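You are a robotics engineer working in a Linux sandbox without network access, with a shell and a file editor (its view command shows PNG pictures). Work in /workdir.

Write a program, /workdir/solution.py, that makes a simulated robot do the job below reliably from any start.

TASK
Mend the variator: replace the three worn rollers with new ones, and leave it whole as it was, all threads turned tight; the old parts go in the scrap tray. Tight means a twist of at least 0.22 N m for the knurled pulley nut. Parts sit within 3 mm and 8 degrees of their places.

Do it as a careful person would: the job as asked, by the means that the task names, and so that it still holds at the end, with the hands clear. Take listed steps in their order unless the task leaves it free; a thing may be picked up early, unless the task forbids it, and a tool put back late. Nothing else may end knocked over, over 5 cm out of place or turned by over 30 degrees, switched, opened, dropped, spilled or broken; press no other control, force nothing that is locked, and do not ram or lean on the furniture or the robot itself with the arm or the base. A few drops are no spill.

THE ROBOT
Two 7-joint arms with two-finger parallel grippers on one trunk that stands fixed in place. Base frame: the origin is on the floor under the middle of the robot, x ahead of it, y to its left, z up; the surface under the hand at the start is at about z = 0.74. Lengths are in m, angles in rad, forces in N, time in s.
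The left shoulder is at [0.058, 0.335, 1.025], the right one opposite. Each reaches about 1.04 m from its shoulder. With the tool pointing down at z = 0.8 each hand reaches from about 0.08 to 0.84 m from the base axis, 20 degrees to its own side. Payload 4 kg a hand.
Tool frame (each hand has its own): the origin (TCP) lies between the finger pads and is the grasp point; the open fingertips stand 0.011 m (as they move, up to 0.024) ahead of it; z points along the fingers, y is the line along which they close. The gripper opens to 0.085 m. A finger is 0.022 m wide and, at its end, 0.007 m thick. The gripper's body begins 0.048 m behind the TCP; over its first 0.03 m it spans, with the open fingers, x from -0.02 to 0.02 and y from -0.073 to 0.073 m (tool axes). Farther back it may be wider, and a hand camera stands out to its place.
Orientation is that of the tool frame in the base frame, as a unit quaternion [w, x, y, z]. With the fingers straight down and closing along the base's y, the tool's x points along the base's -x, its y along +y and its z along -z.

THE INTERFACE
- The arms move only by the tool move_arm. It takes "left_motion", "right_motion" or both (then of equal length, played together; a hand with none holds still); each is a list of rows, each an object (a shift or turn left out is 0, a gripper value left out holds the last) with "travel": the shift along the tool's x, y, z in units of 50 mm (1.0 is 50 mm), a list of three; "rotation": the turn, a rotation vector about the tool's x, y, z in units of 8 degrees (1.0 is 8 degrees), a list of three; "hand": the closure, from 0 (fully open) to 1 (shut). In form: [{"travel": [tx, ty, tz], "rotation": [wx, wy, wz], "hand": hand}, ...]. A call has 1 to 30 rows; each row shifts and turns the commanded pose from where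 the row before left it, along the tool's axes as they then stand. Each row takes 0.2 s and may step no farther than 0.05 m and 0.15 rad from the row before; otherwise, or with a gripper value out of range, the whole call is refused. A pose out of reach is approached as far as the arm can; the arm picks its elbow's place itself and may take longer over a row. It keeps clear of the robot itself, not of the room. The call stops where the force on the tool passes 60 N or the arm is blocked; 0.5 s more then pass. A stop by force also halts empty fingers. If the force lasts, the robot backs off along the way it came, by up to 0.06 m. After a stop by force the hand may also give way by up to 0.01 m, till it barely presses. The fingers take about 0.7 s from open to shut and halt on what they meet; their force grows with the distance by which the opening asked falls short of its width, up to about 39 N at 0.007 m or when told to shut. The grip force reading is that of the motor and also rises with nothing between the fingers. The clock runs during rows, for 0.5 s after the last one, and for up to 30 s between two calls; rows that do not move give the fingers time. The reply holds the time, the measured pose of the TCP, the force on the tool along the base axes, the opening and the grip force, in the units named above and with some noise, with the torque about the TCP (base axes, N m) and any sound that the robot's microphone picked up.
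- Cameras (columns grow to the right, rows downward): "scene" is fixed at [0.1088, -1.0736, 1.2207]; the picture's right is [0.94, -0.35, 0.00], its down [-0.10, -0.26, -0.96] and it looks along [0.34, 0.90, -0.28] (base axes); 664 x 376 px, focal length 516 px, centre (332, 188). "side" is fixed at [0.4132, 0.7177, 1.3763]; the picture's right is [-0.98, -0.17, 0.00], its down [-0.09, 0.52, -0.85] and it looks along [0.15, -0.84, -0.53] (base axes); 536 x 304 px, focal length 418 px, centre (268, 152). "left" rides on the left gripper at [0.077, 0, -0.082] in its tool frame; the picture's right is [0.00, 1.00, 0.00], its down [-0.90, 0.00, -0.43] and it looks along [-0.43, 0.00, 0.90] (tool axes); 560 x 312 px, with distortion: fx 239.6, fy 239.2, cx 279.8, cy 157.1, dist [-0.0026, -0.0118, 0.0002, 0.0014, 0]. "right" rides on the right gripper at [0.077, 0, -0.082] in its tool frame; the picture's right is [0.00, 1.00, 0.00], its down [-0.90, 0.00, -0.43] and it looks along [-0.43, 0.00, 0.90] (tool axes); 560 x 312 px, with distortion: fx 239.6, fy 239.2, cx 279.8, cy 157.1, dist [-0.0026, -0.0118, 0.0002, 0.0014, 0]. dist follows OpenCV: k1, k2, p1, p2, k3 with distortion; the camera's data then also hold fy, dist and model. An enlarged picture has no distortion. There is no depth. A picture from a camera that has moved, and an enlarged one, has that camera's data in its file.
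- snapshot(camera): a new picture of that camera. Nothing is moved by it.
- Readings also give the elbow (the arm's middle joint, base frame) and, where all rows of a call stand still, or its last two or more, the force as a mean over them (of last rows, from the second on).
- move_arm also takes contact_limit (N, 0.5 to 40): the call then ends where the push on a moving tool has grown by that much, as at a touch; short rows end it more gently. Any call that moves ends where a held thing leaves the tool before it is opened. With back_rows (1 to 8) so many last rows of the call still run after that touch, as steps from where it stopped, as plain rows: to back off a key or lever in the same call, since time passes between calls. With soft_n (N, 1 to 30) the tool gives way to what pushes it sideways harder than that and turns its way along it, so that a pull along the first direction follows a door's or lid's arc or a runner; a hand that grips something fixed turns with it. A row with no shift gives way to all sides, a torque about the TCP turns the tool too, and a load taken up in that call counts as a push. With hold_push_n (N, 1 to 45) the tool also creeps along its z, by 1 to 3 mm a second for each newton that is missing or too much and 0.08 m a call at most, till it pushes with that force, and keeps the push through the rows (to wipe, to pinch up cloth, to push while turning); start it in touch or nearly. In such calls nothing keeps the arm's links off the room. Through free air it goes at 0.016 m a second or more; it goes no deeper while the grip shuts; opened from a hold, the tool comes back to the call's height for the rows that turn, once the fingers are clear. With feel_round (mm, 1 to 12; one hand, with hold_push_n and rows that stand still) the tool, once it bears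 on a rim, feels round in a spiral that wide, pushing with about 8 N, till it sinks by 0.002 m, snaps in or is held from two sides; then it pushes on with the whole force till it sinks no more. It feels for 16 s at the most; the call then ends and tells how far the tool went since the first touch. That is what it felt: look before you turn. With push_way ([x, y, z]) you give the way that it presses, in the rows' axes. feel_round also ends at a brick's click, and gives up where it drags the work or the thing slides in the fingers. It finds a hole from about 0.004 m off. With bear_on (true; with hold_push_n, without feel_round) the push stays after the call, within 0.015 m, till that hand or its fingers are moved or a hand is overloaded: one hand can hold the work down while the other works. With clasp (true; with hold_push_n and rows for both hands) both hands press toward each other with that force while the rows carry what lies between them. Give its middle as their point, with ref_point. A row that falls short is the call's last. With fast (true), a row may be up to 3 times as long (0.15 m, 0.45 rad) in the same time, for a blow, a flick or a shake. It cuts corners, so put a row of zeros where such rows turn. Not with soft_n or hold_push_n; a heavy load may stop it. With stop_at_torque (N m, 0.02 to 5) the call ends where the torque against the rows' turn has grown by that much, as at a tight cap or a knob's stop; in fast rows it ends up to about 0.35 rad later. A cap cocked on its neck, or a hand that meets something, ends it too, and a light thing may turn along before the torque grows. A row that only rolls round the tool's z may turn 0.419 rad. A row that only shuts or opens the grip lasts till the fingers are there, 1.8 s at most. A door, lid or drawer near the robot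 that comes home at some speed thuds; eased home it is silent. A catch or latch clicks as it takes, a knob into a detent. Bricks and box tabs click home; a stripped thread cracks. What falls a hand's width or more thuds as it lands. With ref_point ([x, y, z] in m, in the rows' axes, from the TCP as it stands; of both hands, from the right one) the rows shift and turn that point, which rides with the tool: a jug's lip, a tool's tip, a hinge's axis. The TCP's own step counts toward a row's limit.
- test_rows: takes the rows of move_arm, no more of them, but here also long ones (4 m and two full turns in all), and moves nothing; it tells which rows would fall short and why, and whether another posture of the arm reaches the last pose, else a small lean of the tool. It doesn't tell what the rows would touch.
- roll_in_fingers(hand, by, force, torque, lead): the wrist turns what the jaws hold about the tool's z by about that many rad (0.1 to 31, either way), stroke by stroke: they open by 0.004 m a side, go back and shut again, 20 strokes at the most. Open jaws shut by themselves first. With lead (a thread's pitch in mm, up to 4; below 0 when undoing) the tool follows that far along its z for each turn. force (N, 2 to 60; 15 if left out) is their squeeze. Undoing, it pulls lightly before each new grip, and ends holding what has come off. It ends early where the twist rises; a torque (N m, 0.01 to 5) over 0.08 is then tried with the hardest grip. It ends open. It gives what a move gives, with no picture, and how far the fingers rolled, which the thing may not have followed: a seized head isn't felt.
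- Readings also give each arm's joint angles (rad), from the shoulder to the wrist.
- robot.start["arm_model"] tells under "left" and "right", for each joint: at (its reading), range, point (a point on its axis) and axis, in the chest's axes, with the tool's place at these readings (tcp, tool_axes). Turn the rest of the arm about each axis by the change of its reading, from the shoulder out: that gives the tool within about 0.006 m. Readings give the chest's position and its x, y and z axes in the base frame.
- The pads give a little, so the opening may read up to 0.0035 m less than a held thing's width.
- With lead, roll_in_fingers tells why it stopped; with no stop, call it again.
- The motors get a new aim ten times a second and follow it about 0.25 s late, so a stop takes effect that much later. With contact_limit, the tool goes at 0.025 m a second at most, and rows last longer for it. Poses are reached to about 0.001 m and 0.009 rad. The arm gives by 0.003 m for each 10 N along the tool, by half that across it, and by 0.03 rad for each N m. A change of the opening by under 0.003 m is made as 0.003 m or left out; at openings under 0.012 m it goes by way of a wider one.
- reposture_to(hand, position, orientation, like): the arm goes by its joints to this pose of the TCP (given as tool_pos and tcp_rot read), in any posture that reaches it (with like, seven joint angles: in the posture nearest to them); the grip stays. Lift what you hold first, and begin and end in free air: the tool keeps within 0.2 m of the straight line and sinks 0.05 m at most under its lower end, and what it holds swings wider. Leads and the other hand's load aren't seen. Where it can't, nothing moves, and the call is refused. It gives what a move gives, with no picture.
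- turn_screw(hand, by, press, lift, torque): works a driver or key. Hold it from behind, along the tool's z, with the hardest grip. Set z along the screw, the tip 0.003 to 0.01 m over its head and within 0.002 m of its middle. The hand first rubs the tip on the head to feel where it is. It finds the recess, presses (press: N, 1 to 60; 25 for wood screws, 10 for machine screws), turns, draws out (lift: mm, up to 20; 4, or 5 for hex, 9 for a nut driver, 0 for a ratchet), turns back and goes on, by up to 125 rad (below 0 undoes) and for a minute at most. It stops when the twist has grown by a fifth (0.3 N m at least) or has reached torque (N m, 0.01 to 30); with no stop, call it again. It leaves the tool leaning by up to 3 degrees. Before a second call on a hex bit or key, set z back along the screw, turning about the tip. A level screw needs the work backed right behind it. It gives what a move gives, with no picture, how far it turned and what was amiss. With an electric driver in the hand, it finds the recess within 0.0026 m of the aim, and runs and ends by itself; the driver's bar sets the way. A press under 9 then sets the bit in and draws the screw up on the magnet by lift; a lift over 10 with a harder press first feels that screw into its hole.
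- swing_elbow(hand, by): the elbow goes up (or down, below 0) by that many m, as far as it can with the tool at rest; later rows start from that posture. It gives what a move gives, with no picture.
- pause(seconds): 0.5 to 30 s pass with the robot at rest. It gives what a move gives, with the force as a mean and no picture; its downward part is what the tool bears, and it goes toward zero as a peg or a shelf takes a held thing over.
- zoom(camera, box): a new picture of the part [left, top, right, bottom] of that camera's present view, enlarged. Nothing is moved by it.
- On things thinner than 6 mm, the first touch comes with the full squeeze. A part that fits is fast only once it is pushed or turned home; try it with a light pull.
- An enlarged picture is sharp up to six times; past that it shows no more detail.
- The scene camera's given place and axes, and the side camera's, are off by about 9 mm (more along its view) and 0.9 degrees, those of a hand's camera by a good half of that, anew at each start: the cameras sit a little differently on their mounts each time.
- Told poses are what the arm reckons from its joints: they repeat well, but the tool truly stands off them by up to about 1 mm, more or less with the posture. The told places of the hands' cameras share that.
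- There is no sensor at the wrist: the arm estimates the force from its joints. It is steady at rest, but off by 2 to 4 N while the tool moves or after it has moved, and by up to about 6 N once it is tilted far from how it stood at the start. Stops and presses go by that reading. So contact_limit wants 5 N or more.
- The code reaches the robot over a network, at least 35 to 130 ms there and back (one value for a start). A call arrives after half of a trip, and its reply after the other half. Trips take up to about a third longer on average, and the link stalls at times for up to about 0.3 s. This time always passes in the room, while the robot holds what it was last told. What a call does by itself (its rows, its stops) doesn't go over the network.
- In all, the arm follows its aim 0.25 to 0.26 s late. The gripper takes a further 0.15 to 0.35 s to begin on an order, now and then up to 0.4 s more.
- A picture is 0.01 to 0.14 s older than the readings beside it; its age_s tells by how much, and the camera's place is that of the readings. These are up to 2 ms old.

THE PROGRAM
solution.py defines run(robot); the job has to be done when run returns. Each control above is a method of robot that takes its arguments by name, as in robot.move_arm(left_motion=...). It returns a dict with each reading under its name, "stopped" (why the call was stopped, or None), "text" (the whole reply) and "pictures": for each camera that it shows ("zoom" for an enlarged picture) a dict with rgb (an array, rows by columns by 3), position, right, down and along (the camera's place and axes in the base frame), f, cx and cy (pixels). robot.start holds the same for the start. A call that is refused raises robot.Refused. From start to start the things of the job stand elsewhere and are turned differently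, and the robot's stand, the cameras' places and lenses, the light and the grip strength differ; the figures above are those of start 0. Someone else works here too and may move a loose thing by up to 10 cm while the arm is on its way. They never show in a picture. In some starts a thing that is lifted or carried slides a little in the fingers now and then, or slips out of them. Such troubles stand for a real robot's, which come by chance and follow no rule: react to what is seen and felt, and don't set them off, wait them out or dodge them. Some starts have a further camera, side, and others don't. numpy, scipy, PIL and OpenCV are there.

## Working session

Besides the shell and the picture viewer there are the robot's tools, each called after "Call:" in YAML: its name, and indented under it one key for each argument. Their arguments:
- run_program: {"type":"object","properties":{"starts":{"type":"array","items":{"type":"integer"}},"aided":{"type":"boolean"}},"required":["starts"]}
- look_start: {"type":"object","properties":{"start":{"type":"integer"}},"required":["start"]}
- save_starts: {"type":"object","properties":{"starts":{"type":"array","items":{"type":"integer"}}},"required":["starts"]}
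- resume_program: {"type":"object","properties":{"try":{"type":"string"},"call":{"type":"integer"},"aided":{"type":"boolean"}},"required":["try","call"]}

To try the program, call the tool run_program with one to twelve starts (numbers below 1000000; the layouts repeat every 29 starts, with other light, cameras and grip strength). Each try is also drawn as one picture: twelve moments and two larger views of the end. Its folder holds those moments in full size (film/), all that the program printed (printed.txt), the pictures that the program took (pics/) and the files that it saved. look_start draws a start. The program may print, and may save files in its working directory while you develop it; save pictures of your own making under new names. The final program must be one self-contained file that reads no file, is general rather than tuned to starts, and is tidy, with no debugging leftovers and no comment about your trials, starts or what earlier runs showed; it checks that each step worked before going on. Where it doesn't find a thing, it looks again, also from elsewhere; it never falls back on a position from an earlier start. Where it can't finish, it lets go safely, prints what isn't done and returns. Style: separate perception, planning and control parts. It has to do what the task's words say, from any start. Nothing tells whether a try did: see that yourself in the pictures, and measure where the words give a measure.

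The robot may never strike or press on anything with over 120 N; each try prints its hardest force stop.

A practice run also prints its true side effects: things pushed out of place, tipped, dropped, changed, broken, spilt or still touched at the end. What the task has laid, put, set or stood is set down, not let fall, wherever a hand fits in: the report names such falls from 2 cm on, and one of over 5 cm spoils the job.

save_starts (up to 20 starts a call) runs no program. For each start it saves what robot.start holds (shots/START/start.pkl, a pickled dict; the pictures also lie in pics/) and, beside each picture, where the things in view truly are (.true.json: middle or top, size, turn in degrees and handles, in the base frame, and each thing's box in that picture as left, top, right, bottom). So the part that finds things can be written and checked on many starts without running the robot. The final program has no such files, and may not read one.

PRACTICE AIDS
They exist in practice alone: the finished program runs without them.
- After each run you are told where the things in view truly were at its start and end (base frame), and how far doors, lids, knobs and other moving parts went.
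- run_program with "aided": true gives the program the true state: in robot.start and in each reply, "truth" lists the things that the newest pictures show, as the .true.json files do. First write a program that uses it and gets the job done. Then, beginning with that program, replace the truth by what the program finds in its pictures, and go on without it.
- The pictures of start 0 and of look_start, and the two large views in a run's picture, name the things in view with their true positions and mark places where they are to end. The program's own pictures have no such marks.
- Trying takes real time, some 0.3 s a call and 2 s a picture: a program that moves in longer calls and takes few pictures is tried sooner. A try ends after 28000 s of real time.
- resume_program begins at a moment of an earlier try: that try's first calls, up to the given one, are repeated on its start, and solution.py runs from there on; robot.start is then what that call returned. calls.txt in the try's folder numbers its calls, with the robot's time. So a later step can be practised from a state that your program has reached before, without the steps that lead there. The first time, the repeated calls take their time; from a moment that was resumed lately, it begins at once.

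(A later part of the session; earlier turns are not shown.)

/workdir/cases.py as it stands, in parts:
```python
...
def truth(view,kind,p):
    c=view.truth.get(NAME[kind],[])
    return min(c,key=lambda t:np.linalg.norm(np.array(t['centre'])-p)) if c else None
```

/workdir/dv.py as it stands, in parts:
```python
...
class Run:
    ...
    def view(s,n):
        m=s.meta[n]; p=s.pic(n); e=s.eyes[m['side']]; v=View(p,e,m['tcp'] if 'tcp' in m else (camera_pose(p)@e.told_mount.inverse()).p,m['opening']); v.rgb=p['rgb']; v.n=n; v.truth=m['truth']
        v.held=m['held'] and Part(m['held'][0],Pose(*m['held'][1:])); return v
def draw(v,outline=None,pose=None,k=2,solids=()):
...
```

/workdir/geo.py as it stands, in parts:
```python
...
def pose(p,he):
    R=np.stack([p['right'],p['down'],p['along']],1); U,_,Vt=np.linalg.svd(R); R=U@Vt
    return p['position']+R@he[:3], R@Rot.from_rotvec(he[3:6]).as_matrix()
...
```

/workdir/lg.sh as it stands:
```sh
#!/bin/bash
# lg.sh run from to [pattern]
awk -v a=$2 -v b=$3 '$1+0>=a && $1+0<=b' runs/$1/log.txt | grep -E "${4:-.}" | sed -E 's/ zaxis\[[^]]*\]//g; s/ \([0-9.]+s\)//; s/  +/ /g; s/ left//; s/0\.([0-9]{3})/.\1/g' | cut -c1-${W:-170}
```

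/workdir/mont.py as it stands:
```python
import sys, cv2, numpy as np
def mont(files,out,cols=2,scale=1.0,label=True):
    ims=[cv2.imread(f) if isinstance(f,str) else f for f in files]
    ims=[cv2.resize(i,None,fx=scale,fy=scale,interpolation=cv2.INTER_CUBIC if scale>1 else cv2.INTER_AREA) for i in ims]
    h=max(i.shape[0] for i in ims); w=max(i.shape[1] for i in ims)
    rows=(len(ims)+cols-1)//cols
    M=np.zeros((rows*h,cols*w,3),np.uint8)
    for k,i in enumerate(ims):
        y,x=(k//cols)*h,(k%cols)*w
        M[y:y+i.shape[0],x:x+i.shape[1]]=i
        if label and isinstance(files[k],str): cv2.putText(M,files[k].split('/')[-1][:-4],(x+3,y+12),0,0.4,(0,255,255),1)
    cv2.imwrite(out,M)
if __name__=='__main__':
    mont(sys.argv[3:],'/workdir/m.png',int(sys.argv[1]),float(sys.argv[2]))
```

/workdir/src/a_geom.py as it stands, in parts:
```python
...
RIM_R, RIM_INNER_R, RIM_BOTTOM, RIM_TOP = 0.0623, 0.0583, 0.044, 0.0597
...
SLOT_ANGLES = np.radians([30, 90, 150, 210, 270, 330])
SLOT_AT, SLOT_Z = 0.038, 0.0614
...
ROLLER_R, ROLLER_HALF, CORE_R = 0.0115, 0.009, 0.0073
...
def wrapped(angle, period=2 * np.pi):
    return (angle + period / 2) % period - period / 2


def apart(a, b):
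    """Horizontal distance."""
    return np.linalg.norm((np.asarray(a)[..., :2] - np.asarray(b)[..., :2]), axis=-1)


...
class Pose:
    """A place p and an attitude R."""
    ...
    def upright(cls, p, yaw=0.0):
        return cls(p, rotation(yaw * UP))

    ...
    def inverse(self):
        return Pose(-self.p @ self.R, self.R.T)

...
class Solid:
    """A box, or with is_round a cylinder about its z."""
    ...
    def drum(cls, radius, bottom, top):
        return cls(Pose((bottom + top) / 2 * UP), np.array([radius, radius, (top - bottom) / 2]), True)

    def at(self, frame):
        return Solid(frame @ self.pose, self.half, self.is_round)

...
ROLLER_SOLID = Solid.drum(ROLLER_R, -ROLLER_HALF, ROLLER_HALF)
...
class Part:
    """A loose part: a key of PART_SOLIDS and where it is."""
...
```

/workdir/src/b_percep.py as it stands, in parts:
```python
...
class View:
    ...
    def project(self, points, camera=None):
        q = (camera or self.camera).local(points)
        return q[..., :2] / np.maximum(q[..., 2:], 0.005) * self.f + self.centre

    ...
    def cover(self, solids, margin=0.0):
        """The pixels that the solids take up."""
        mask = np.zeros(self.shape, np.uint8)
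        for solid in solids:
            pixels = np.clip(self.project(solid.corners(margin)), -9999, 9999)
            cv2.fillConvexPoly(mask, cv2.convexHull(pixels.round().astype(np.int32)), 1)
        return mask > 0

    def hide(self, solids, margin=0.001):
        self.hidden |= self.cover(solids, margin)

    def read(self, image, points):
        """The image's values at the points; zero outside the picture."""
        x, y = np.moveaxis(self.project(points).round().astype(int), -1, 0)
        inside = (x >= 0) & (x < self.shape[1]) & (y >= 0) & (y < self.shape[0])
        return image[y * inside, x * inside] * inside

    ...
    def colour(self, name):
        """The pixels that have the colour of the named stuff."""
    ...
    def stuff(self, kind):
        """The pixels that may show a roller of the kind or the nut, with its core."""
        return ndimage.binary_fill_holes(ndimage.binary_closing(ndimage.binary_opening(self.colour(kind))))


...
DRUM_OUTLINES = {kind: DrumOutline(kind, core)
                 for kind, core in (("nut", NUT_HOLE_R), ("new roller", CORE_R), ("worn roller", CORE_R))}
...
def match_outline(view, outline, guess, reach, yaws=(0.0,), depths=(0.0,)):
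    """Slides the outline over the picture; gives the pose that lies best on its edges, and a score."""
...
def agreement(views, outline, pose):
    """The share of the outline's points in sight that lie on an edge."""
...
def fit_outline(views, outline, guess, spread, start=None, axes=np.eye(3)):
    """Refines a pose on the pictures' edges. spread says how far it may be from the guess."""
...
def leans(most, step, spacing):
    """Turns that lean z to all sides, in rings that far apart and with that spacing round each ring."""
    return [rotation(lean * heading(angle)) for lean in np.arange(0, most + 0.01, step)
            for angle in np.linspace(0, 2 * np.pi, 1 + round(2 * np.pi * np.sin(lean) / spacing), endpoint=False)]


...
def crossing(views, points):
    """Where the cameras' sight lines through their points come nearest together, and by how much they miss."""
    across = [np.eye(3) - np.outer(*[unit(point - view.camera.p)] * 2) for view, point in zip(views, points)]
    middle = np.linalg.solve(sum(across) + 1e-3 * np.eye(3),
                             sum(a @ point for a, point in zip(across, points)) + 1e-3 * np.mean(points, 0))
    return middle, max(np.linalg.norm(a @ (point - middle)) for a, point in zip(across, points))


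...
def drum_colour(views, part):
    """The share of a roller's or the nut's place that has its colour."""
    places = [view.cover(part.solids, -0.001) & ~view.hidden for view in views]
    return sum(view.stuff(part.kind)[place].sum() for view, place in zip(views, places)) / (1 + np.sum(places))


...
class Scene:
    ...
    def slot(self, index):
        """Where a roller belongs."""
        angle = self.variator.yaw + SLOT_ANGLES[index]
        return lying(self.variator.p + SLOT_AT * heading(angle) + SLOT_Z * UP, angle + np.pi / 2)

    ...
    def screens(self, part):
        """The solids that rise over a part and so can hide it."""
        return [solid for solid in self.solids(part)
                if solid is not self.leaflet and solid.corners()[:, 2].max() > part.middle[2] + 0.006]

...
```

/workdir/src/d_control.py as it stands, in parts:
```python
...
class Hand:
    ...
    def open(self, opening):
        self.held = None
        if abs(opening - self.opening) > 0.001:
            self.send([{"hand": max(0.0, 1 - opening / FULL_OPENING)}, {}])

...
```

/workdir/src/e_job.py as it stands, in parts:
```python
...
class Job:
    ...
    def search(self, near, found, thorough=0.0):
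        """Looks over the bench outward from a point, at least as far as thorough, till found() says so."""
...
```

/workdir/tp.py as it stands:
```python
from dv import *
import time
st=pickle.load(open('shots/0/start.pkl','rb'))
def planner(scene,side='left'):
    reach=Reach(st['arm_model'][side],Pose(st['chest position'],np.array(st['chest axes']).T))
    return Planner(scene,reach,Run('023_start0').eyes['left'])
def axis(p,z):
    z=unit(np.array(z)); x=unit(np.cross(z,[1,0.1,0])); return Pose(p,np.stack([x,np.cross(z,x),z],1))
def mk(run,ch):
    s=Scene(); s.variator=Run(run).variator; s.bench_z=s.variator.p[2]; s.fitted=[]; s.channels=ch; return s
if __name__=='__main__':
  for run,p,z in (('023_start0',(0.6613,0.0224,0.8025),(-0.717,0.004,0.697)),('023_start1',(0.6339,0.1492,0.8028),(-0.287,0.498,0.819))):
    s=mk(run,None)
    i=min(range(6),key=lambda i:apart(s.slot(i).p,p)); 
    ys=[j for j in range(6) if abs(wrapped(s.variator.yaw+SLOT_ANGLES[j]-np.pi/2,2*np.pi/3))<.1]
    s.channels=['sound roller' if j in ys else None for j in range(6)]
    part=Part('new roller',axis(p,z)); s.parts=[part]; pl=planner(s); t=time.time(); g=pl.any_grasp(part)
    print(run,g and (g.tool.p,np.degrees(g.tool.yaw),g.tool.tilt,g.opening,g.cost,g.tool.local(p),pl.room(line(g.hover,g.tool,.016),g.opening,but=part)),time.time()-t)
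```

```bash
cd /workdir && for s in 0 1 14 17 23 27; do echo "== $s"; grep -E -B14 "TROUBLE (grip|take |take_any|measure)" runs/024_start$s/log.txt | grep -E "TROUBLE|DROP|any_grasp|pinch|locate|touch" | sed -E 's/  +/ /g; s/ \([0-9.]+s\)//; s/0\.([0-9]{3})/.\1/g' | cut -c1-250; done
```

```text
== 0
 436.3 #144 locate worn roller:P(.6583,.0223,.8027|y6.0 zaxis[.663 0.01 .749]) [V142, V144] .7389 -> P(.6581,.0226,.8022|y-9.6 zaxis[0.68 .007 .733]) TRUE err_mm [ 0.1 0.6 -1.8] yaw 158.0 tilt 102
 436.3 #144 pinch worn roller:P(.6581,.0226,.8022|y-9.6 zaxis[0.68 .007 .733]) -> G(P(.6602,.0181,.8272|y-50.2 zaxis[ .123 -.064 -0.99 ]) o.032 w.020)
 436.3 #144 any_grasp worn roller:P(.6581,.0226,.8022|y-9.6 zaxis[0.68 .007 .733]) -> G(P(.6602,.0181,.8272|y-50.2 zaxis[ .123 -.064 -0.99 ]) o.032 w.020)
 436.3 #144 pinch worn roller:P(.6581,.0226,.8022|y-9.6 zaxis[0.68 .007 .733]) -> G(P(.6573,.0192,.8263|y-40.2 zaxis[ 0.12 .071 -0.99 ]) o.032 w.020)
 436.3 #144 any_grasp worn roller:P(.6581,.0226,.8022|y-9.6 zaxis[0.68 .007 .733]) -> G(P(.6573,.0192,.8263|y-40.2 zaxis[ 0.12 .071 -0.99 ]) o.032 w.020)
 455.8 #147 locate_again worn roller:P(.6581,.0226,.8022|y-9.6 zaxis[0.68 .007 .733]) V147 -> P(.6580,.0228,.8022|y-9.3 zaxis[.681 .013 .732]) TRUE err_mm [-0. 0.8 -1.8] yaw 158.0 tilt 102
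 461.4 #150 touch left P(.6601,.0183,.8272|y-49.8 zaxis[ .124 -.063 -0.99 ]) .0030 -> False err_mm [-0.6 0.8 0.2] F[0.9, -1.2, 0.4]
 465.6 #152 !! TROUBLE grip the fingers missed the worn roller
 770.3 #324 locate_held new roller:P(-.0003,-.0006,.0201|y-107.3 zaxis[-.504 -.002 -.864]) V324 -> P(-.0006,-.0006,.0199|y-107.3 zaxis[-.504 -.002 -.864]) TRUE err_mm [-0.2 0.9 -1.1] yaw 145.0 tilt 86
 777.3 #328 touch left P(.5429,.2007,.7697|y-30.6 zaxis[ .266 -.073 -.961]) .0025 -> False err_mm [ 1.3 0.3 -2.3] F[-1.4, -0.6, 6.3]
 782.7 #332 !! TROUBLE measure the new roller is not where it was
== 1
 379.3 #113 locate worn roller:P(.6432,.1274,.8041|y6.4 zaxis[-.314 .581 .751]) [V111, V113] .7397 -> P(.6430,.1274,.8033|y6.2 zaxis[-.343 .575 .743]) TRUE err_mm [ 0. -0.6 -0.7] yaw 31.0 tilt 47
 379.3 #113 pinch worn roller:P(.6430,.1274,.8033|y6.2 zaxis[-.343 .575 .743]) -> G(P(.6393,.1297,.8273|y0.7 zaxis[ 0.26 -.092 -.961]) o.032 w.020)
 379.3 #113 any_grasp worn roller:P(.6430,.1274,.8033|y6.2 zaxis[-.343 .575 .743]) -> G(P(.6393,.1297,.8273|y0.7 zaxis[ 0.26 -.092 -.961]) o.032 w.020)
 379.3 #113 pinch worn roller:P(.6430,.1274,.8033|y6.2 zaxis[-.343 .575 .743])
 379.3 #113 any_grasp worn roller:P(.6430,.1274,.8033|y6.2 zaxis[-.343 .575 .743])
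 400.9 #116 locate_again worn roller:P(.6430,.1274,.8033|y6.2 zaxis[-.343 .575 .743]) V116 -> P(.6429,.1277,.8033|y5.1 zaxis[-.334 .577 .745]) TRUE err_mm [-0.1 -0.3 -0.7] yaw 31.0 tilt 47
 406.4 #119 touch left P(.6392,.1301,.8272|y-0.3 zaxis[ .258 -.097 -.961]) .0030 -> False err_mm [ 0.5 -0.3 0.3] F[0.7, 1.9, -1.1]
 408.4 #120 !! TROUBLE grip the fingers missed the worn roller
 418.9 #129 locate worn roller:P(.6429,.1277,.8033|y5.2 zaxis[-.332 .581 .743]) [V127, V129] .7397 -> P(.6419,.1298,.8031|y16.9 zaxis[ 0.3 -.522 .798]) TRUE err_mm [-0.1 -0.2 -0.9] yaw -58.0 tilt 91
 418.9 #129 pinch worn roller:P(.6419,.1298,.8031|y16.9 zaxis[ 0.3 -.522 .798]) -> G(P(.6387,.1309,.8270|y10.2 zaxis[ .131 -.046 -0.99 ]) o.032 w.020)
 418.9 #129 any_grasp worn roller:P(.6419,.1298,.8031|y16.9 zaxis[ 0.3 -.522 .798]) -> G(P(.6387,.1309,.8270|y10.2 zaxis[ .131 -.046 -0.99 ]) o.032 w.020)
 418.9 #129 pinch worn roller:P(.6419,.1298,.8031|y16.9 zaxis[ 0.3 -.522 .798])
 418.9 #129 any_grasp worn roller:P(.6419,.1298,.8031|y16.9 zaxis[ 0.3 -.522 .798])
 442.0 #132 locate_again worn roller:P(.6419,.1298,.8031|y16.9 zaxis[ 0.3 -.522 .798]) V132 -> P(.6413,.1298,.8030|y16.7 zaxis[ .298 -.524 .798]) TRUE err_mm [-0.7 -0.2 -1. ] yaw -58.0 tilt 91
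 447.5 #135 touch left P(.6381,.1309,.8269|y10.0 zaxis[ .131 -.047 -0.99 ]) .0030 -> False err_mm [0.3 0.1 0.6] F[-0.3, 0.7, -0.4]
 450.6 #137 !! TROUBLE grip the fingers missed the worn roller
== 14
 627.9 #258 locate new roller:P(.5691,.0167,.7514|y118.0 zaxis[-0.47 .883 0. ]) [V256, V258] .7399 -> P(.5685,.0169,.7514|y118.2 zaxis[-.472 .882 0. ]) TRUE err_mm [-0.5 -0.1 0.4] yaw 28.0 tilt 0
 627.9 #258 any_grasp new roller:P(.5685,.0169,.7514|y118.2 zaxis[-.472 .882 0. ]) -> G(P(.5685,.0169,.7747|y28.2) o.030 w.018)
 631.3 #261 locate_again new roller:P(.5685,.0169,.7514|y118.2 zaxis[-.472 .882 0. ]) V261 -> P(.5681,.0170,.7514|y-0.8 zaxis[-0.47 .883 -0. ]) TRUE err_mm [-0.9 -0. 0.4] yaw 28.0 tilt 0
 637.1 #264 touch right P(.5681,.0170,.7747|y28.0) .0030 -> False err_mm [ 0.1 -0.2 -0.3] F[1.3, 0.9, 1.2]
 640.2 #266 !! TROUBLE grip the fingers missed the new roller
 651.0 #271 !! TROUBLE measure the new roller is not where it was
== 17
 797.9 #353 locate new roller:P(.6810,.1200,.8037|y-6.5 zaxis[.633 .003 .774]) [V351, V353] .7399 -> P(.6806,.1203,.8031|y12.2 zaxis[ .641 -.005 .767]) TRUE err_mm [-0.4 -0.7 -0.9] yaw 90.0 tilt 130
 797.9 #353 pinch new roller:P(.6806,.1203,.8031|y12.2 zaxis[ .641 -.005 .767]) -> G(P(.6806,.1203,.8243|y70.0) o.032 w.020)
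 797.9 #353 any_grasp new roller:P(.6806,.1203,.8031|y12.2 zaxis[ .641 -.005 .767]) -> G(P(.6806,.1203,.8243|y70.0) o.032 w.020)
 797.9 #353 pinch new roller:P(.6806,.1203,.8031|y12.2 zaxis[ .641 -.005 .767]) -> G(P(.6728,.1123,.8260|y50.1 zaxis[ .112 .083 -0.99 ]) o.032 w.020)
 797.9 #353 any_grasp new roller:P(.6806,.1203,.8031|y12.2 zaxis[ .641 -.005 .767]) -> G(P(.6728,.1123,.8260|y50.1 zaxis[ .112 .083 -0.99 ]) o.032 w.020)
 815.6 #356 locate_again new roller:P(.6806,.1203,.8031|y12.2 zaxis[ .641 -.005 .767]) V356 -> P(.6805,.1200,.8031|y13.5 zaxis[.641 0.01 .767]) TRUE err_mm [-0.5 -1. -0.9] yaw 90.0 tilt 130
 821.7 #359 touch left P(.6805,.1200,.8243|y71.3) .0030 -> False err_mm [-0. -0.8 -0.7] F[3.1, 0.7, -0.9]
 824.8 #361 !! TROUBLE grip the fingers missed the new roller
 835.2 #370 locate new roller:P(.6805,.1200,.8031|y13.5 zaxis[.641 0.01 .767]) [V368, V370] .7399 -> P(.6807,.1205,.8036|y13.2 zaxis[.842 .003 .539]) TRUE err_mm [-0.3 -0.5 -0.4] yaw 90.0 tilt 148
 835.2 #370 pinch new roller:P(.6807,.1205,.8036|y13.2 zaxis[.842 .003 .539]) -> G(P(.6807,.1205,.8248|y70.0) o.031 w.020)
 835.2 #370 any_grasp new roller:P(.6807,.1205,.8036|y13.2 zaxis[.842 .003 .539]) -> G(P(.6807,.1205,.8248|y70.0) o.031 w.020)
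 835.2 #370 pinch new roller:P(.6807,.1205,.8036|y13.2 zaxis[.842 .003 .539]) -> G(P(.6729,.1124,.8265|y50.1 zaxis[ .112 .083 -0.99 ]) o.032 w.020)
 835.2 #370 any_grasp new roller:P(.6807,.1205,.8036|y13.2 zaxis[.842 .003 .539]) -> G(P(.6729,.1124,.8265|y50.1 zaxis[ .112 .083 -0.99 ]) o.032 w.020)
 850.7 #373 locate_again new roller:P(.6807,.1205,.8036|y13.2 zaxis[.842 .003 .539]) V373 -> P(.6806,.1199,.8036|y13.7 zaxis[.842 .011 .539]) TRUE err_mm [-0.4 -1.1 -0.4] yaw 90.0 tilt 148
 855.0 #375 touch left P(.6806,.1199,.8248|y70.5) .0030 -> False err_mm [-0.1 0.1 0.7] F[2.8, 2.3, -0.5]
 856.6 #376 !! TROUBLE grip the fingers missed the new roller
 867.4 #385 locate new roller:P(.6806,.1199,.8036|y13.7 zaxis[.842 .011 .539]) [V383, V385] .7399
 867.4 #385 !! TROUBLE measure the new roller is not where it was
 887.8 #402 locate new roller:P(.8060,-.0225,.7514|y0.0) [V400, V402] .7399 -> P(.8068,-.0279,.7489|y0.0) TRUE err_mm [-0.2 -0.9 -0.1] yaw 33.0 tilt 90
 887.8 #402 any_grasp new roller:P(.8068,-.0279,.7489|y0.0) -> G(P(.7907,-.0307,.7653|y-170.0 zaxis[ .696 .123 -.707]) o.035 w.023)
 887.8 #402 any_grasp new roller:P(.8068,-.0279,.7489|y0.0) -> G(P(.7927,-.0197,.7653|y-30.0 zaxis[ .612 -.354 -.707]) o.035 w.023)
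 899.0 #406 locate_again new roller:P(.8068,-.0279,.7489|y0.0) V406 -> P(.8070,-.0278,.7492|y0.0) TRUE err_mm [ 0. -0.8 0.2] yaw 33.0 tilt 90
 905.0 #409 touch left P(.7909,-.0306,.7655|y-170.0 zaxis[ .696 .123 -.707]) .0030 -> False err_mm [-2.6 -1. -1.7] F[3.0, -0.4, -0.3]
 905.0 #409 !! TROUBLE take the fingers met something over the new roller
== 23
 593.0 #240 locate new roller:P(.6140,-.0396,.8039|y-14.4 zaxis[-.473 -.728 .496]) [V238, V240] .7388
 593.0 #240 !! TROUBLE measure the new roller is not where it was
 606.3 #251 locate new roller:P(.6136,-.0399,.8023|y-13.1 zaxis[-.475 -.725 .499]) [V249, V251] .7388 -> P(.6128,-.0386,.7963|y53.7 zaxis[-.823 .568 .025]) TRUE err_mm [-2.2 0.4 -7.7] yaw -166.0 tilt 69
 606.3 #251 pinch new roller:P(.6128,-.0386,.7963|y53.7 zaxis[-.823 .568 .025])
 606.3 #251 any_grasp new roller:P(.6128,-.0386,.7963|y53.7 zaxis[-.823 .568 .025])
 606.3 #251 pinch new roller:P(.6128,-.0386,.7963|y53.7 zaxis[-.823 .568 .025])
 606.3 #251 any_grasp new roller:P(.6128,-.0386,.7963|y53.7 zaxis[-.823 .568 .025])
 606.3 #251 !! TROUBLE take_anyhow the new roller cannot be gripped
 724.0 #310 locate new roller:P(.6141,-.0378,.8032|y-11.6 zaxis[-.361 -.628 .689]) [V308, V310] .7388 -> P(.6147,-.0380,.8022|y-25.7 zaxis[-0.36 -.627 .691]) TRUE err_mm [-0.3 -1. -1.8] yaw 103.0 tilt 113
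 724.0 #310 pinch new roller:P(.6147,-.0380,.8022|y-25.7 zaxis[-0.36 -.627 .691]) -> G(P(.6147,-.0380,.8234|y-50.0) o.032 w.020)
 724.0 #310 any_grasp new roller:P(.6147,-.0380,.8022|y-25.7 zaxis[-0.36 -.627 .691]) -> G(P(.6147,-.0380,.8234|y-50.0) o.032 w.020)
 724.0 #310 pinch new roller:P(.6147,-.0380,.8022|y-25.7 zaxis[-0.36 -.627 .691]) -> G(P(.6147,-.0380,.8234|y-50.0) o.032 w.020)
 724.0 #310 any_grasp new roller:P(.6147,-.0380,.8022|y-25.7 zaxis[-0.36 -.627 .691]) -> G(P(.6147,-.0380,.8234|y-50.0) o.032 w.020)
 739.3 #313 locate_again new roller:P(.6147,-.0380,.8022|y-25.7 zaxis[-0.36 -.627 .691]) V313 -> P(.6142,-.0371,.8022|y-24.8 zaxis[-.351 -.632 .691]) TRUE err_mm [-0.8 -0.1 -1.8] yaw 103.0 tilt 113
 743.8 #315 touch right P(.6142,-.0371,.8234|y-49.1) .0030 -> False err_mm [-0. -0. 0.3] F[0.7, -0.3, 1.4]
 745.7 #316 !! TROUBLE grip the fingers missed the new roller
 756.5 #325 locate new roller:P(.6142,-.0371,.8022|y-24.8 zaxis[-.351 -.632 .691]) [V323, V325] .7388
 756.5 #325 !! TROUBLE measure the new roller is not where it was
== 27
 363.0 #103 locate worn roller:P(.6914,.1802,.8019|y7.8 zaxis[ .336 -.599 .727]) [V101, V103] .7394 -> P(.6910,.1797,.8024|y0.4 zaxis[ .341 -.604 0.72 ]) TRUE err_mm [-1. -0.3 -1.6] yaw 29.0 tilt 45
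 363.0 #103 pinch worn roller:P(.6910,.1797,.8024|y0.4 zaxis[ .341 -.604 0.72 ]) -> G(P(.6871,.1813,.8264|y0.5 zaxis[ .268 -.065 -.961]) o.032 w.020)
 363.0 #103 any_grasp worn roller:P(.6910,.1797,.8024|y0.4 zaxis[ .341 -.604 0.72 ]) -> G(P(.6871,.1813,.8264|y0.5 zaxis[ .268 -.065 -.961]) o.032 w.020)
 363.0 #103 pinch worn roller:P(.6910,.1797,.8024|y0.4 zaxis[ .341 -.604 0.72 ])
 363.0 #103 any_grasp worn roller:P(.6910,.1797,.8024|y0.4 zaxis[ .341 -.604 0.72 ])
 378.6 #106 locate_again worn roller:P(.6910,.1797,.8024|y0.4 zaxis[ .341 -.604 0.72 ]) V106 -> P(.6909,.1795,.8024|y1.0 zaxis[ .348 -.598 .722]) TRUE err_mm [-1.1 -0.5 -1.6] yaw 29.0 tilt 45
 384.0 #109 touch left P(.6870,.1810,.8263|y1.1 zaxis[ .269 -.062 -.961]) .0030 -> False err_mm [-0.5 0.1 0.7] F[-0.2, -1.3, 1.2]
 387.0 #111 !! TROUBLE grip the fingers missed the worn roller
 397.6 #120 locate worn roller:P(.6909,.1795,.8024|y1.0 zaxis[ .347 -0.6 0.72 ]) [V118, V120] .7394
 397.6 #120 !! TROUBLE measure the worn roller is not where it was
 883.0 #410 locate new roller:P(.6416,.1261,.8086|y24.0 zaxis[ .635 -.691 .345]) [V408, V410] .7394 -> P(.6417,.1264,.8080|y26.8 zaxis[ .637 -.688 .347]) TRUE err_mm [-0.3 -0.6 -1. ] yaw 41.0 tilt 160
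 883.0 #410 pinch new roller:P(.6417,.1264,.8080|y26.8 zaxis[ .637 -.688 .347]) -> G(P(.6417,.1184,.8322|y-90.0) o.032 w.020)
 883.0 #410 any_grasp new roller:P(.6417,.1264,.8080|y26.8 zaxis[ .637 -.688 .347]) -> G(P(.6417,.1184,.8322|y-90.0) o.032 w.020)
 883.0 #410 pinch new roller:P(.6417,.1264,.8080|y26.8 zaxis[ .637 -.688 .347]) -> G(P(.6424,.1220,.8302|y7.8 zaxis[ .318 .253 -.914]) o.032 w.020)
 883.0 #410 any_grasp new roller:P(.6417,.1264,.8080|y26.8 zaxis[ .637 -.688 .347]) -> G(P(.6424,.1220,.8302|y7.8 zaxis[ .318 .253 -.914]) o.032 w.020)
 905.7 #413 locate_again new roller:P(.6417,.1264,.8080|y26.8 zaxis[ .637 -.688 .347]) V413 -> P(.6418,.1274,.8080|y25.7 zaxis[ .624 -.701 .347]) TRUE err_mm [-0.2 0.4 -1. ] yaw 41.0 tilt 160
 911.5 #416 touch left P(.6416,.1194,.8322|y-91.1) .0030 -> False err_mm [ 0.1 0.6 -0.1] F[-0.7, -1.0, 1.4]
 913.0 #417 !! TROUBLE grip the fingers missed the new roller
 922.0 #425 locate new roller:P(.6418,.1274,.8080|y25.7 zaxis[ .624 -.701 .347]) [V423, V425] .7394
 922.0 #425 !! TROUBLE measure the new roller is not where it was
```

```bash
cd /workdir && cat > v_.py <<'E'
from dv import *
ims=[]
for r,ns in (('024_start9',(121,123)),('024_start23',(238,240,249,251)),('024_start17',(368,370,383,385)),('024_start14',(261,271))):
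    R=Run(r)
    for n in ns:
        v=R.view(n); ims.append(draw(v,k=1))
        if r[-2:] in('14','17') and n in (261,271,385): print(r,n,[(t['centre'],t['tilt']) for t in v.truth.get('blue roller',[])])
mont(ims,'m.png',4)
E
python3 v_.py;  W=250 ./lg.sh 024_start14 630 665 | head -30
```

```text
024_start17 385 [([0.627, 0.18, 0.801], 112), ([0.807, -0.027, 0.749], 90), ([0.693, 0.18, 0.802], 3)]
024_start14 261 [([0.627, 0.128, 0.801], 41), ([0.569, 0.017, 0.751], 0), ([0.693, 0.129, 0.801], 0)]
024_start14 271 [([0.627, 0.128, 0.801], 41), ([0.552, -0.042, 0.752], 75), ([0.693, 0.129, 0.801], 0)]
 631.3 #260 travel right P(.5685,.0169,.8197|y28.2) at P(.5684,.0168,.8193|y28.1) tw3.24/3.03 o.0312 F[0.5, -0.3, -0.3]
 631.3 #261 locate_again new roller:P(.5685,.0169,.7514|y118.2) V261 -> P(.5681,.0170,.7514|y-0.8) TRUE err_mm [-0.9 -0. 0.4] yaw 28.0 tilt 0
 634.7 #263 arrive P(.5681,.0170,.7997|y28.0) errs [-0.1 0.6 -0.1] [ 0.3 -0.8 -0. ]
 637.1 #264 touch right P(.5681,.0170,.7747|y28.0) .0030 -> False err_mm [ 0.1 -0.2 -0.3] F[1.3, 0.9, 1.2]
 640.2 #266 !! TROUBLE grip the fingers missed the new roller
 640.2 #266 recover 
 640.2 #266 straighten at P(.4634,.4669,1.1058|y-65.6) tw1.74/1.66 o.0307 F[-0.5, 0.8, 0.7]
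 643.5 #268 straighten right at P(.5688,.0170,.8202|y28.0) tw3.24/3.02 o.0300 F[1.1, 1.4, -1.9]
 643.5 #268 rest right
 647.4 #269 travel right P(.4618,-.4751,1.1049|y-13.7) at P(.4606,-.4759,1.1036|y-13.8) tw3.46/3.24 o.0300 F[1.4, 1.0, -1.4]
 647.4 #269 take_new_roller 4
 647.4 #269 fetch new roller:P(.5681,.0170,.7514|y118.0)
 647.4 #269 measure new roller:P(.5681,.0170,.7514|y118.0)
 647.4 #269 inspect [.5681 .017 .7514]
 651.0 #270 travel P(.5751,.0425,.8534|y-105.2) at P(.5764,.0422,.8517|y-104.7) tw2.06/1.82 o.0307 F[-0.6, 0.5, 0.5]
 651.0 #271 note V271 [] tray P(.6884,-.0874,.7399|y97.1) leaflet [.8784 .1098 .7399] nut[.516 .168] pla[.548 .312] wor[ .674 -.067] wor[ .713 -0.06 ] wor[ 0.69 -.101] new[ .552 -.044]
 651.0 #271 !! TROUBLE measure the new roller is not where it was
 651.0 #271 recover 
 651.0 #271 straighten at P(.5764,.0422,.8517|y-104.7) tw2.06/1.82 o.0307 F[-0.6, 0.5, 0.5]
 651.0 #271 straighten right at P(.4606,-.4759,1.1036|y-13.8) tw3.46/3.24 o.0300 F[1.4, 1.0, -1.4]
 651.0 #271 rest right
 651.0 #271 take_new_roller 4
 651.0 #271 fetch new roller:P(.5515,-.0440,.7514|y0.0)
 651.0 #271 measure new roller:P(.5515,-.0440,.7514|y0.0)
 651.0 #271 inspect [ .5515 -.044 .7514]
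 652.2 #272 travel P(.5610,-.0193,.8534|y-110.9) at P(.5602,-.0194,.8536|y-111.0) tw2.05/1.82 o.0307 F[-2.1, -0.1, 0.0]
 652.2 #273 note V273 [] tray P(.6884,-.0874,.7399|y97.1) leaflet [.8784 .1098 .7399] nut[.516 .168] pla[.548 .312] wor[ .674 -.067] wor[ .713 -0.06 ] wor[ 0.7 -.102] new[ .552 -.044]
 652.2 #273 two_views [ .5515 -.044 .7514] .0350
 653.3 #274 travel P(.5610,-.0193,.8534|y-110.9) at P(.5605,-.0189,.8539|y-110.9) tw2.04/1.81 o.0307 F[-2.5, 0.3, 0.3]
 656.9 #276 travel P(.5257,-.0382,.8534|y-12.7) at P(.5262,-.0377,.8533|y-12.7) tw3.61/3.59 o.0307 F[-0.8, 0.8, 0.7]
```

View /workdir/m.png

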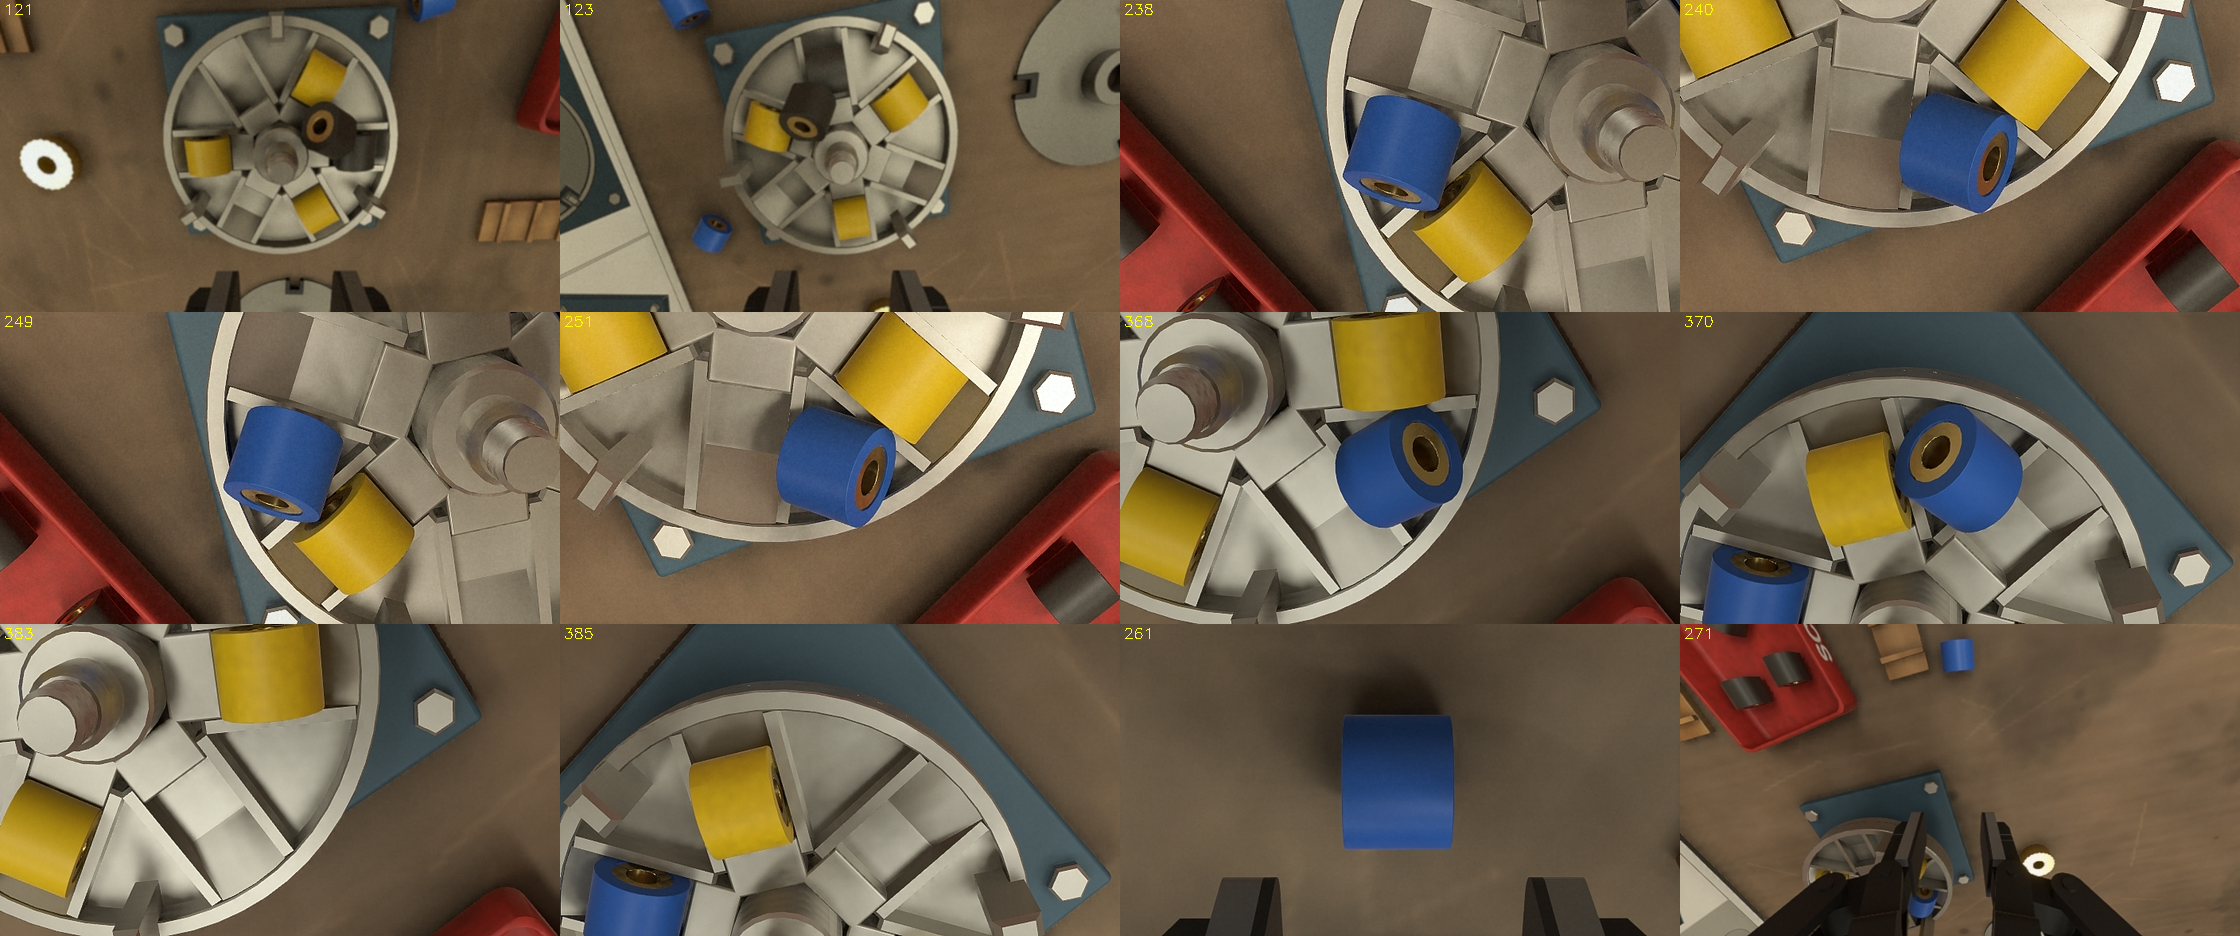

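```bash
cd /workdir && cat > v_.py <<'E'
from tp import *
def rep(vs,kind,pose,ims):
    o=DRUM_OUTLINES[kind]; print('  ',pose.p,pose.R[:,2],'agree',round(agreement(vs,o,pose),2),'col',round(drum_colour(vs,Part(kind,pose)),2))
    for v in vs:
        im=draw(v,o,pose); h=cv2.resize(v.hidden.astype(np.uint8),None,fx=2,fy=2,interpolation=0)>0; im[h]=im[h]*.6+[60,0,0]; c=(v.project(pose.p)*2).astype(int); x=max(0,min(c[0]-200,720)); y=max(0,min(c[1]-200,224)); ims.append(im[y:y+400,x:x+400])
def free(views,kind,point,reach):
    outline, rough = DRUM_OUTLINES[kind], []
    centre=outline.solid.pose
    for lean in leans(np.pi / 2, 0.39, 0.39):
        matches = [match_outline(view, outline, Pose(point, lean) @ centre.inverse(), reach) for view in views]
        middle, miss = crossing(views, [pose(centre.p) for pose, _ in matches])
        rough.append((sum(score for _, score in matches) - 100 * miss, Pose(middle, lean) @ centre.inverse()))
    return max((fit_outline(views, outline, pose, [0.004, 0.004, 0.004, 0.2, 0.2, 0.2]) for _, pose in sorted(rough, key=lambda match: -match[0])[:6]), key=lambda pose: agreement(views, outline, pose))
ims=[]
R=Run('024_start9'); s=mk('024_start9',None); vs=[R.view(121),R.view(123)]
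i=min(range(6),key=lambda i:apart(s.slot(i).p,[.61,.021])); 
tp=np.array([.622,.036,.814])
rep(vs,'worn roller',free(vs,'worn roller',tp,.011),ims)
for v in vs: v.hide([ROLLER_SOLID.at(s.slot(i))])
rep(vs,'worn roller',free(vs,'worn roller',tp,.011),ims)
for v in vs: ims.append(cv2.cvtColor(v.stuff('worn roller').astype(np.uint8)*255,8)[:,100:412].repeat(1,0))
R=Run('024_start23'); s=mk('024_start23',None)
for ns in ((238,240),(249,251)):
  vs=[R.view(n) for n in ns]; part=Part('new roller',axis((.6140,-.0396,.8039),(-.473,-.728,.496)))
  s.channels=['sound roller' if abs(wrapped(s.variator.yaw+SLOT_ANGLES[j]-np.pi/2,2*np.pi/3))<.1 else None for j in range(6)]
  for v in vs: v.hide(s.screens(part))
  rep(vs,'new roller',free(vs,'new roller',part.middle,.018),ims)
  print(free(vs,'new roller',part.middle,.008).p)
mont([cv2.resize(i,(400,400)) for i in ims],'m.png',5)
E
python3 v_.py
```

```text
   [0.622  0.0364 0.8135] [0.3921 0.5993 0.6979] agree 0.8 col 0.33
   [0.622  0.0364 0.8134] [0.3896 0.6012 0.6977] agree 0.85 col 0.22
   [ 0.6133 -0.0387  0.8006] [-0.4331 -0.8123  0.3905] agree 0.67 col 0.97
[ 0.6143 -0.0397  0.802 ]
   [ 0.6136 -0.0394  0.8005] [-0.4237 -0.7632  0.4879] agree 0.71 col 0.96
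[ 0.6144 -0.0396  0.8034]
```

View /workdir/m.png

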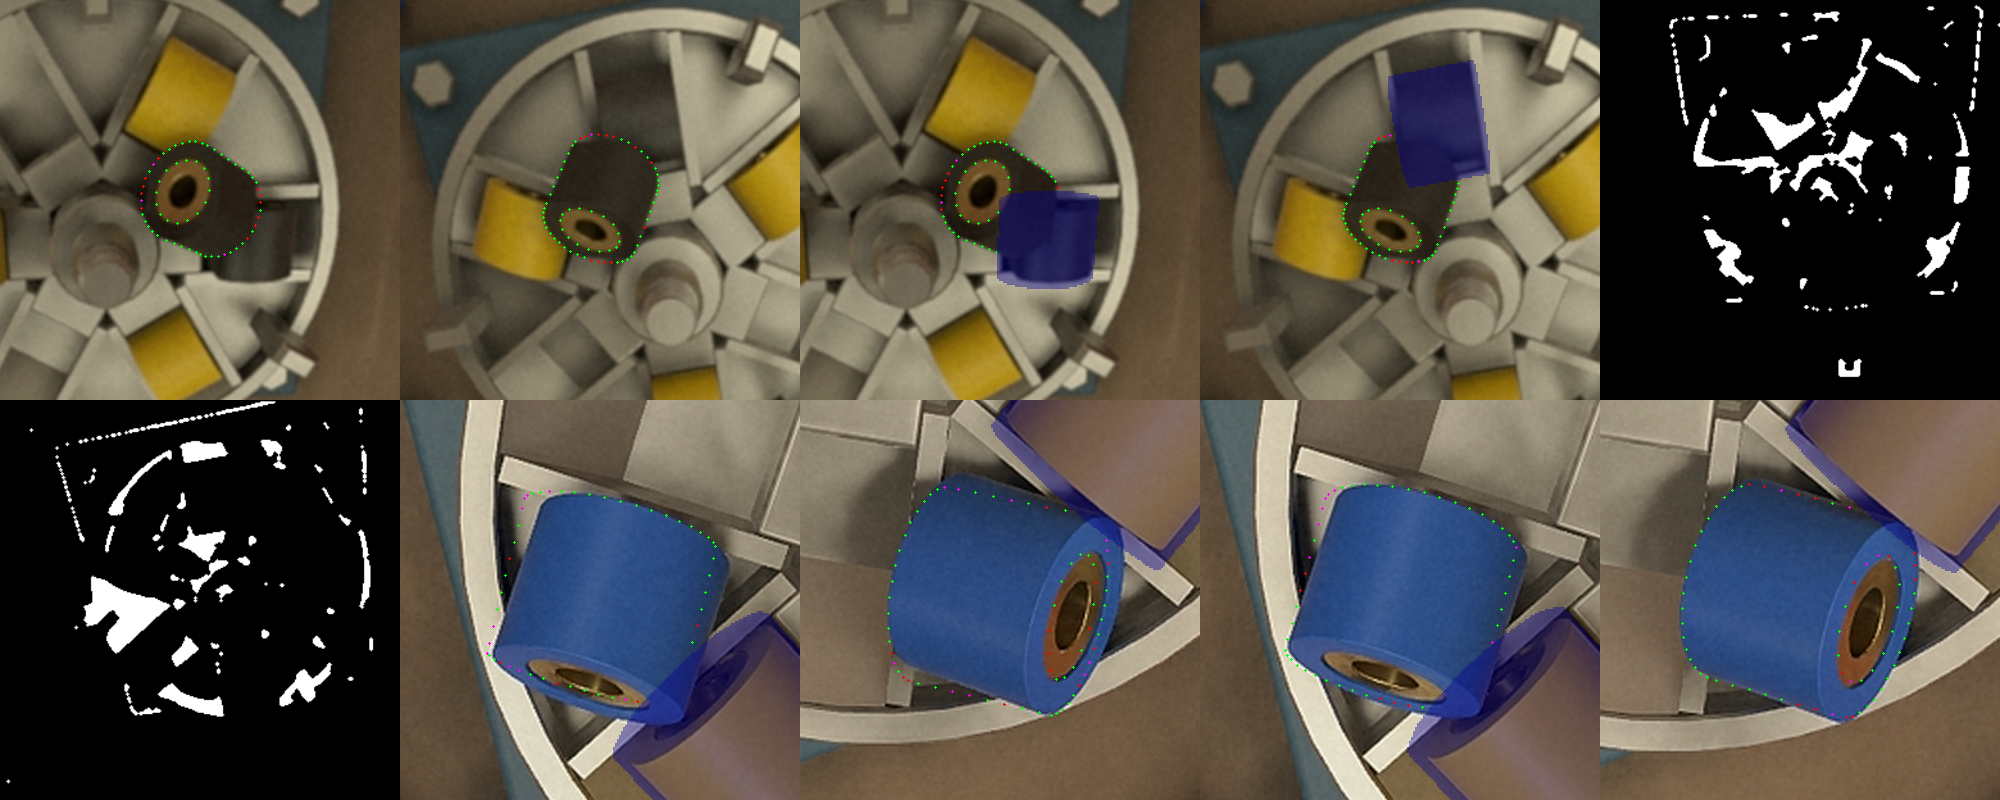

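```bash
cd /workdir && cat > v_.py <<'E'
from tp import *
import glob,re
rows=[]
for d in sorted(glob.glob('runs/02[34]_start*')):
    r=d.split('/')[1]; R=Run(r); log=open(d+'/log.txt').read()
    m=re.search(r'slot_contents \[V(\d+), V(\d+)\]',log)
    if not m: continue
    s=mk(r,None); out=[]
    for n in m.groups():
        v=R.view(int(n)); ws=[j for j in range(6) if abs(wrapped(s.variator.yaw+SLOT_ANGLES[j]+np.pi/2,2*np.pi/3))<.1]
        back=np.array([[SLOT_AT + ROLLER_R * np.sin(a), y, SLOT_Z + ROLLER_R * np.cos(a)] for a in np.linspace(-0.9, 0.9, 9) for y in np.linspace(-0.006, 0.006, 5)])
        pts=np.vstack([(s.variator@Pose.upright([0,0,0],SLOT_ANGLES[j]))(back) for j in ws])
        dish=v.cover([Solid.drum(RIM_R-.002,.058,.06).at(s.variator)])&~v.cover([ROLLER_SOLID.at(s.slot(j)) for j in range(6)],.001)
        L=v.read(v.light,pts); out.append(f"L {np.percentile(L,[10,50,90]).round(2)} r {np.median(v.read(v.red,pts)):.2f} b {np.median(v.read(v.blue,pts)):.2f} m {v.read(v.colour('worn roller'),pts).mean():.2f} dish {np.percentile(v.light[dish],[5,20,50]).round(2)}")
    print(r[:3],r[9:],' | '.join(out))
v=Run('024_start9').view(121); p=np.array([[.622,.036,.814]])+np.array([[0,-.006,0],[-.006,-.004,0]]); print(v.read(v.light,p),v.read(v.red,p),v.read(v.blue,p))
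E
python3 v_.py
```

```text
023 0 L [-0.98 -0.6  -0.33] r -0.13 b 0.12 m 0.95 dish [-0.64 -0.26  0.12] | L [-0.87 -0.55 -0.3 ] r -0.12 b 0.12 m 0.99 dish [-0.37 -0.15  0.18]
023 1 L [-0.83 -0.51 -0.29] r -0.12 b 0.13 m 0.94 dish [-0.54 -0.08  0.25] | L [-0.86 -0.55 -0.31] r -0.12 b 0.13 m 0.94 dish [-0.48 -0.17  0.15]
023 11 L [-1.04 -0.59 -0.34] r -0.12 b 0.13 m 0.96 dish [-0.65 -0.23  0.13] | L [-0.74 -0.47 -0.24] r -0.12 b 0.13 m 0.95 dish [-0.43 -0.12  0.23]
023 19 L [-0.89 -0.51 -0.24] r -0.12 b 0.13 m 0.90 dish [-0.52 -0.12  0.22] | L [-0.92 -0.62 -0.34] r -0.11 b 0.12 m 0.97 dish [-0.63 -0.25  0.14]
023 2 L [-0.95 -0.57 -0.29] r -0.12 b 0.12 m 0.90 dish [-0.56 -0.15  0.19] | L [-0.8  -0.51 -0.27] r -0.12 b 0.12 m 0.96 dish [-0.31 -0.07  0.22]
023 20 L [-0.81 -0.55 -0.34] r -0.12 b 0.12 m 1.00 dish [-0.37 -0.13  0.17] | L [-0.91 -0.54 -0.27] r -0.12 b 0.12 m 0.94 dish [-0.54 -0.13  0.19]
023 22 L [-0.83 -0.51 -0.28] r -0.12 b 0.13 m 0.94 dish [-0.52 -0.13  0.23] | L [-0.73 -0.43 -0.21] r -0.12 b 0.13 m 0.91 dish [-0.32 -0.06  0.22]
023 23 L [-0.97 -0.5  -0.21] r -0.11 b 0.13 m 0.86 dish [-0.48 -0.08  0.34] | L [-0.8  -0.55 -0.3 ] r -0.11 b 0.13 m 0.93 dish [-0.45 -0.15  0.15]
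023 27 L [-0.84 -0.53 -0.33] r -0.11 b 0.12 m 0.99 dish [-0.49 -0.18  0.21] | L [-0.91 -0.6  -0.36] r -0.12 b 0.12 m 0.98 dish [-0.63 -0.21  0.11]
023 3 L [-0.85 -0.49 -0.17] r -0.12 b 0.13 m 0.87 dish [-0.52 -0.12  0.26] | L [-0.89 -0.58 -0.31] r -0.12 b 0.12 m 0.99 dish [-0.37 -0.11  0.2 ]
023 38 L [-0.9  -0.56 -0.33] r -0.12 b 0.12 m 0.95 dish [-0.52 -0.13  0.16] | L [-0.79 -0.53 -0.3 ] r -0.12 b 0.13 m 0.97 dish [-0.44 -0.13  0.24]
023 5 L [-0.95 -0.66 -0.34] r -0.11 b 0.12 m 0.98 dish [-0.69 -0.3   0.05] | L [-0.87 -0.53 -0.3 ] r -0.12 b 0.12 m 0.96 dish [-0.64 -0.18  0.17]
024 0 L [-0.98 -0.61 -0.31] r -0.12 b 0.12 m 0.96 dish [-0.55 -0.22  0.1 ] | L [-0.89 -0.63 -0.44] r -0.12 b 0.12 m 1.00 dish [-0.41 -0.21  0.07]
024 1 L [-0.85 -0.53 -0.29] r -0.11 b 0.12 m 0.97 dish [-0.58 -0.13  0.21] | L [-0.79 -0.51 -0.29] r -0.11 b 0.13 m 0.94 dish [-0.41 -0.11  0.2 ]
024 12 L [-0.88 -0.6  -0.28] r -0.13 b 0.12 m 0.93 dish [-0.55 -0.15  0.16] | L [-0.99 -0.66 -0.44] r -0.12 b 0.11 m 1.00 dish [-0.49 -0.21  0.1 ]
024 14 L [-0.96 -0.6  -0.37] r -0.12 b 0.12 m 0.96 dish [-0.6  -0.21  0.14] | L [-0.89 -0.57 -0.35] r -0.12 b 0.13 m 0.97 dish [-0.49 -0.2   0.16]
024 17 L [-0.87 -0.56 -0.31] r -0.12 b 0.12 m 0.94 dish [-0.58 -0.16  0.17] | L [-0.87 -0.57 -0.37] r -0.12 b 0.12 m 1.00 dish [-0.44 -0.17  0.13]
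024 21 L [-0.92 -0.59 -0.34] r -0.12 b 0.12 m 0.99 dish [-0.63 -0.22  0.16] | L [-0.91 -0.57 -0.34] r -0.12 b 0.13 m 1.00 dish [-0.57 -0.24  0.17]
024 23 L [-0.91 -0.48 -0.23] r -0.11 b 0.13 m 0.90 dish [-0.44 -0.04  0.37] | L [-0.92 -0.6  -0.32] r -0.12 b 0.13 m 0.93 dish [-0.5  -0.19  0.17]
024 27 L [-0.92 -0.62 -0.4 ] r -0.12 b 0.11 m 0.99 dish [-0.65 -0.23  0.1 ] | L [-0.93 -0.67 -0.4 ] r -0.12 b 0.12 m 0.99 dish [-0.58 -0.28  0.02]
024 4 L [-0.74 -0.44 -0.17] r -0.13 b 0.13 m 0.84 dish [-0.39 -0.04  0.28] | L [-0.77 -0.52 -0.31] r -0.12 b 0.13 m 1.00 dish [-0.34 -0.1   0.19]
024 6 L [-0.9  -0.55 -0.35] r -0.12 b 0.12 m 0.99 dish [-0.61 -0.2   0.15] | L [-0.88 -0.55 -0.32] r -0.11 b 0.12 m 0.96 dish [-0.47 -0.18  0.13]
024 9 L [-1.02 -0.69 -0.48] r -0.12 b 0.11 m 0.95 dish [-0.67 -0.28  0.01] | L [-0.87 -0.59 -0.37] r -0.12 b 0.12 m 0.99 dish [-0.52 -0.2   0.17]
[-1.0203 -0.8851] [ 0.0012 -0.0679] [0.021  0.0598]
```

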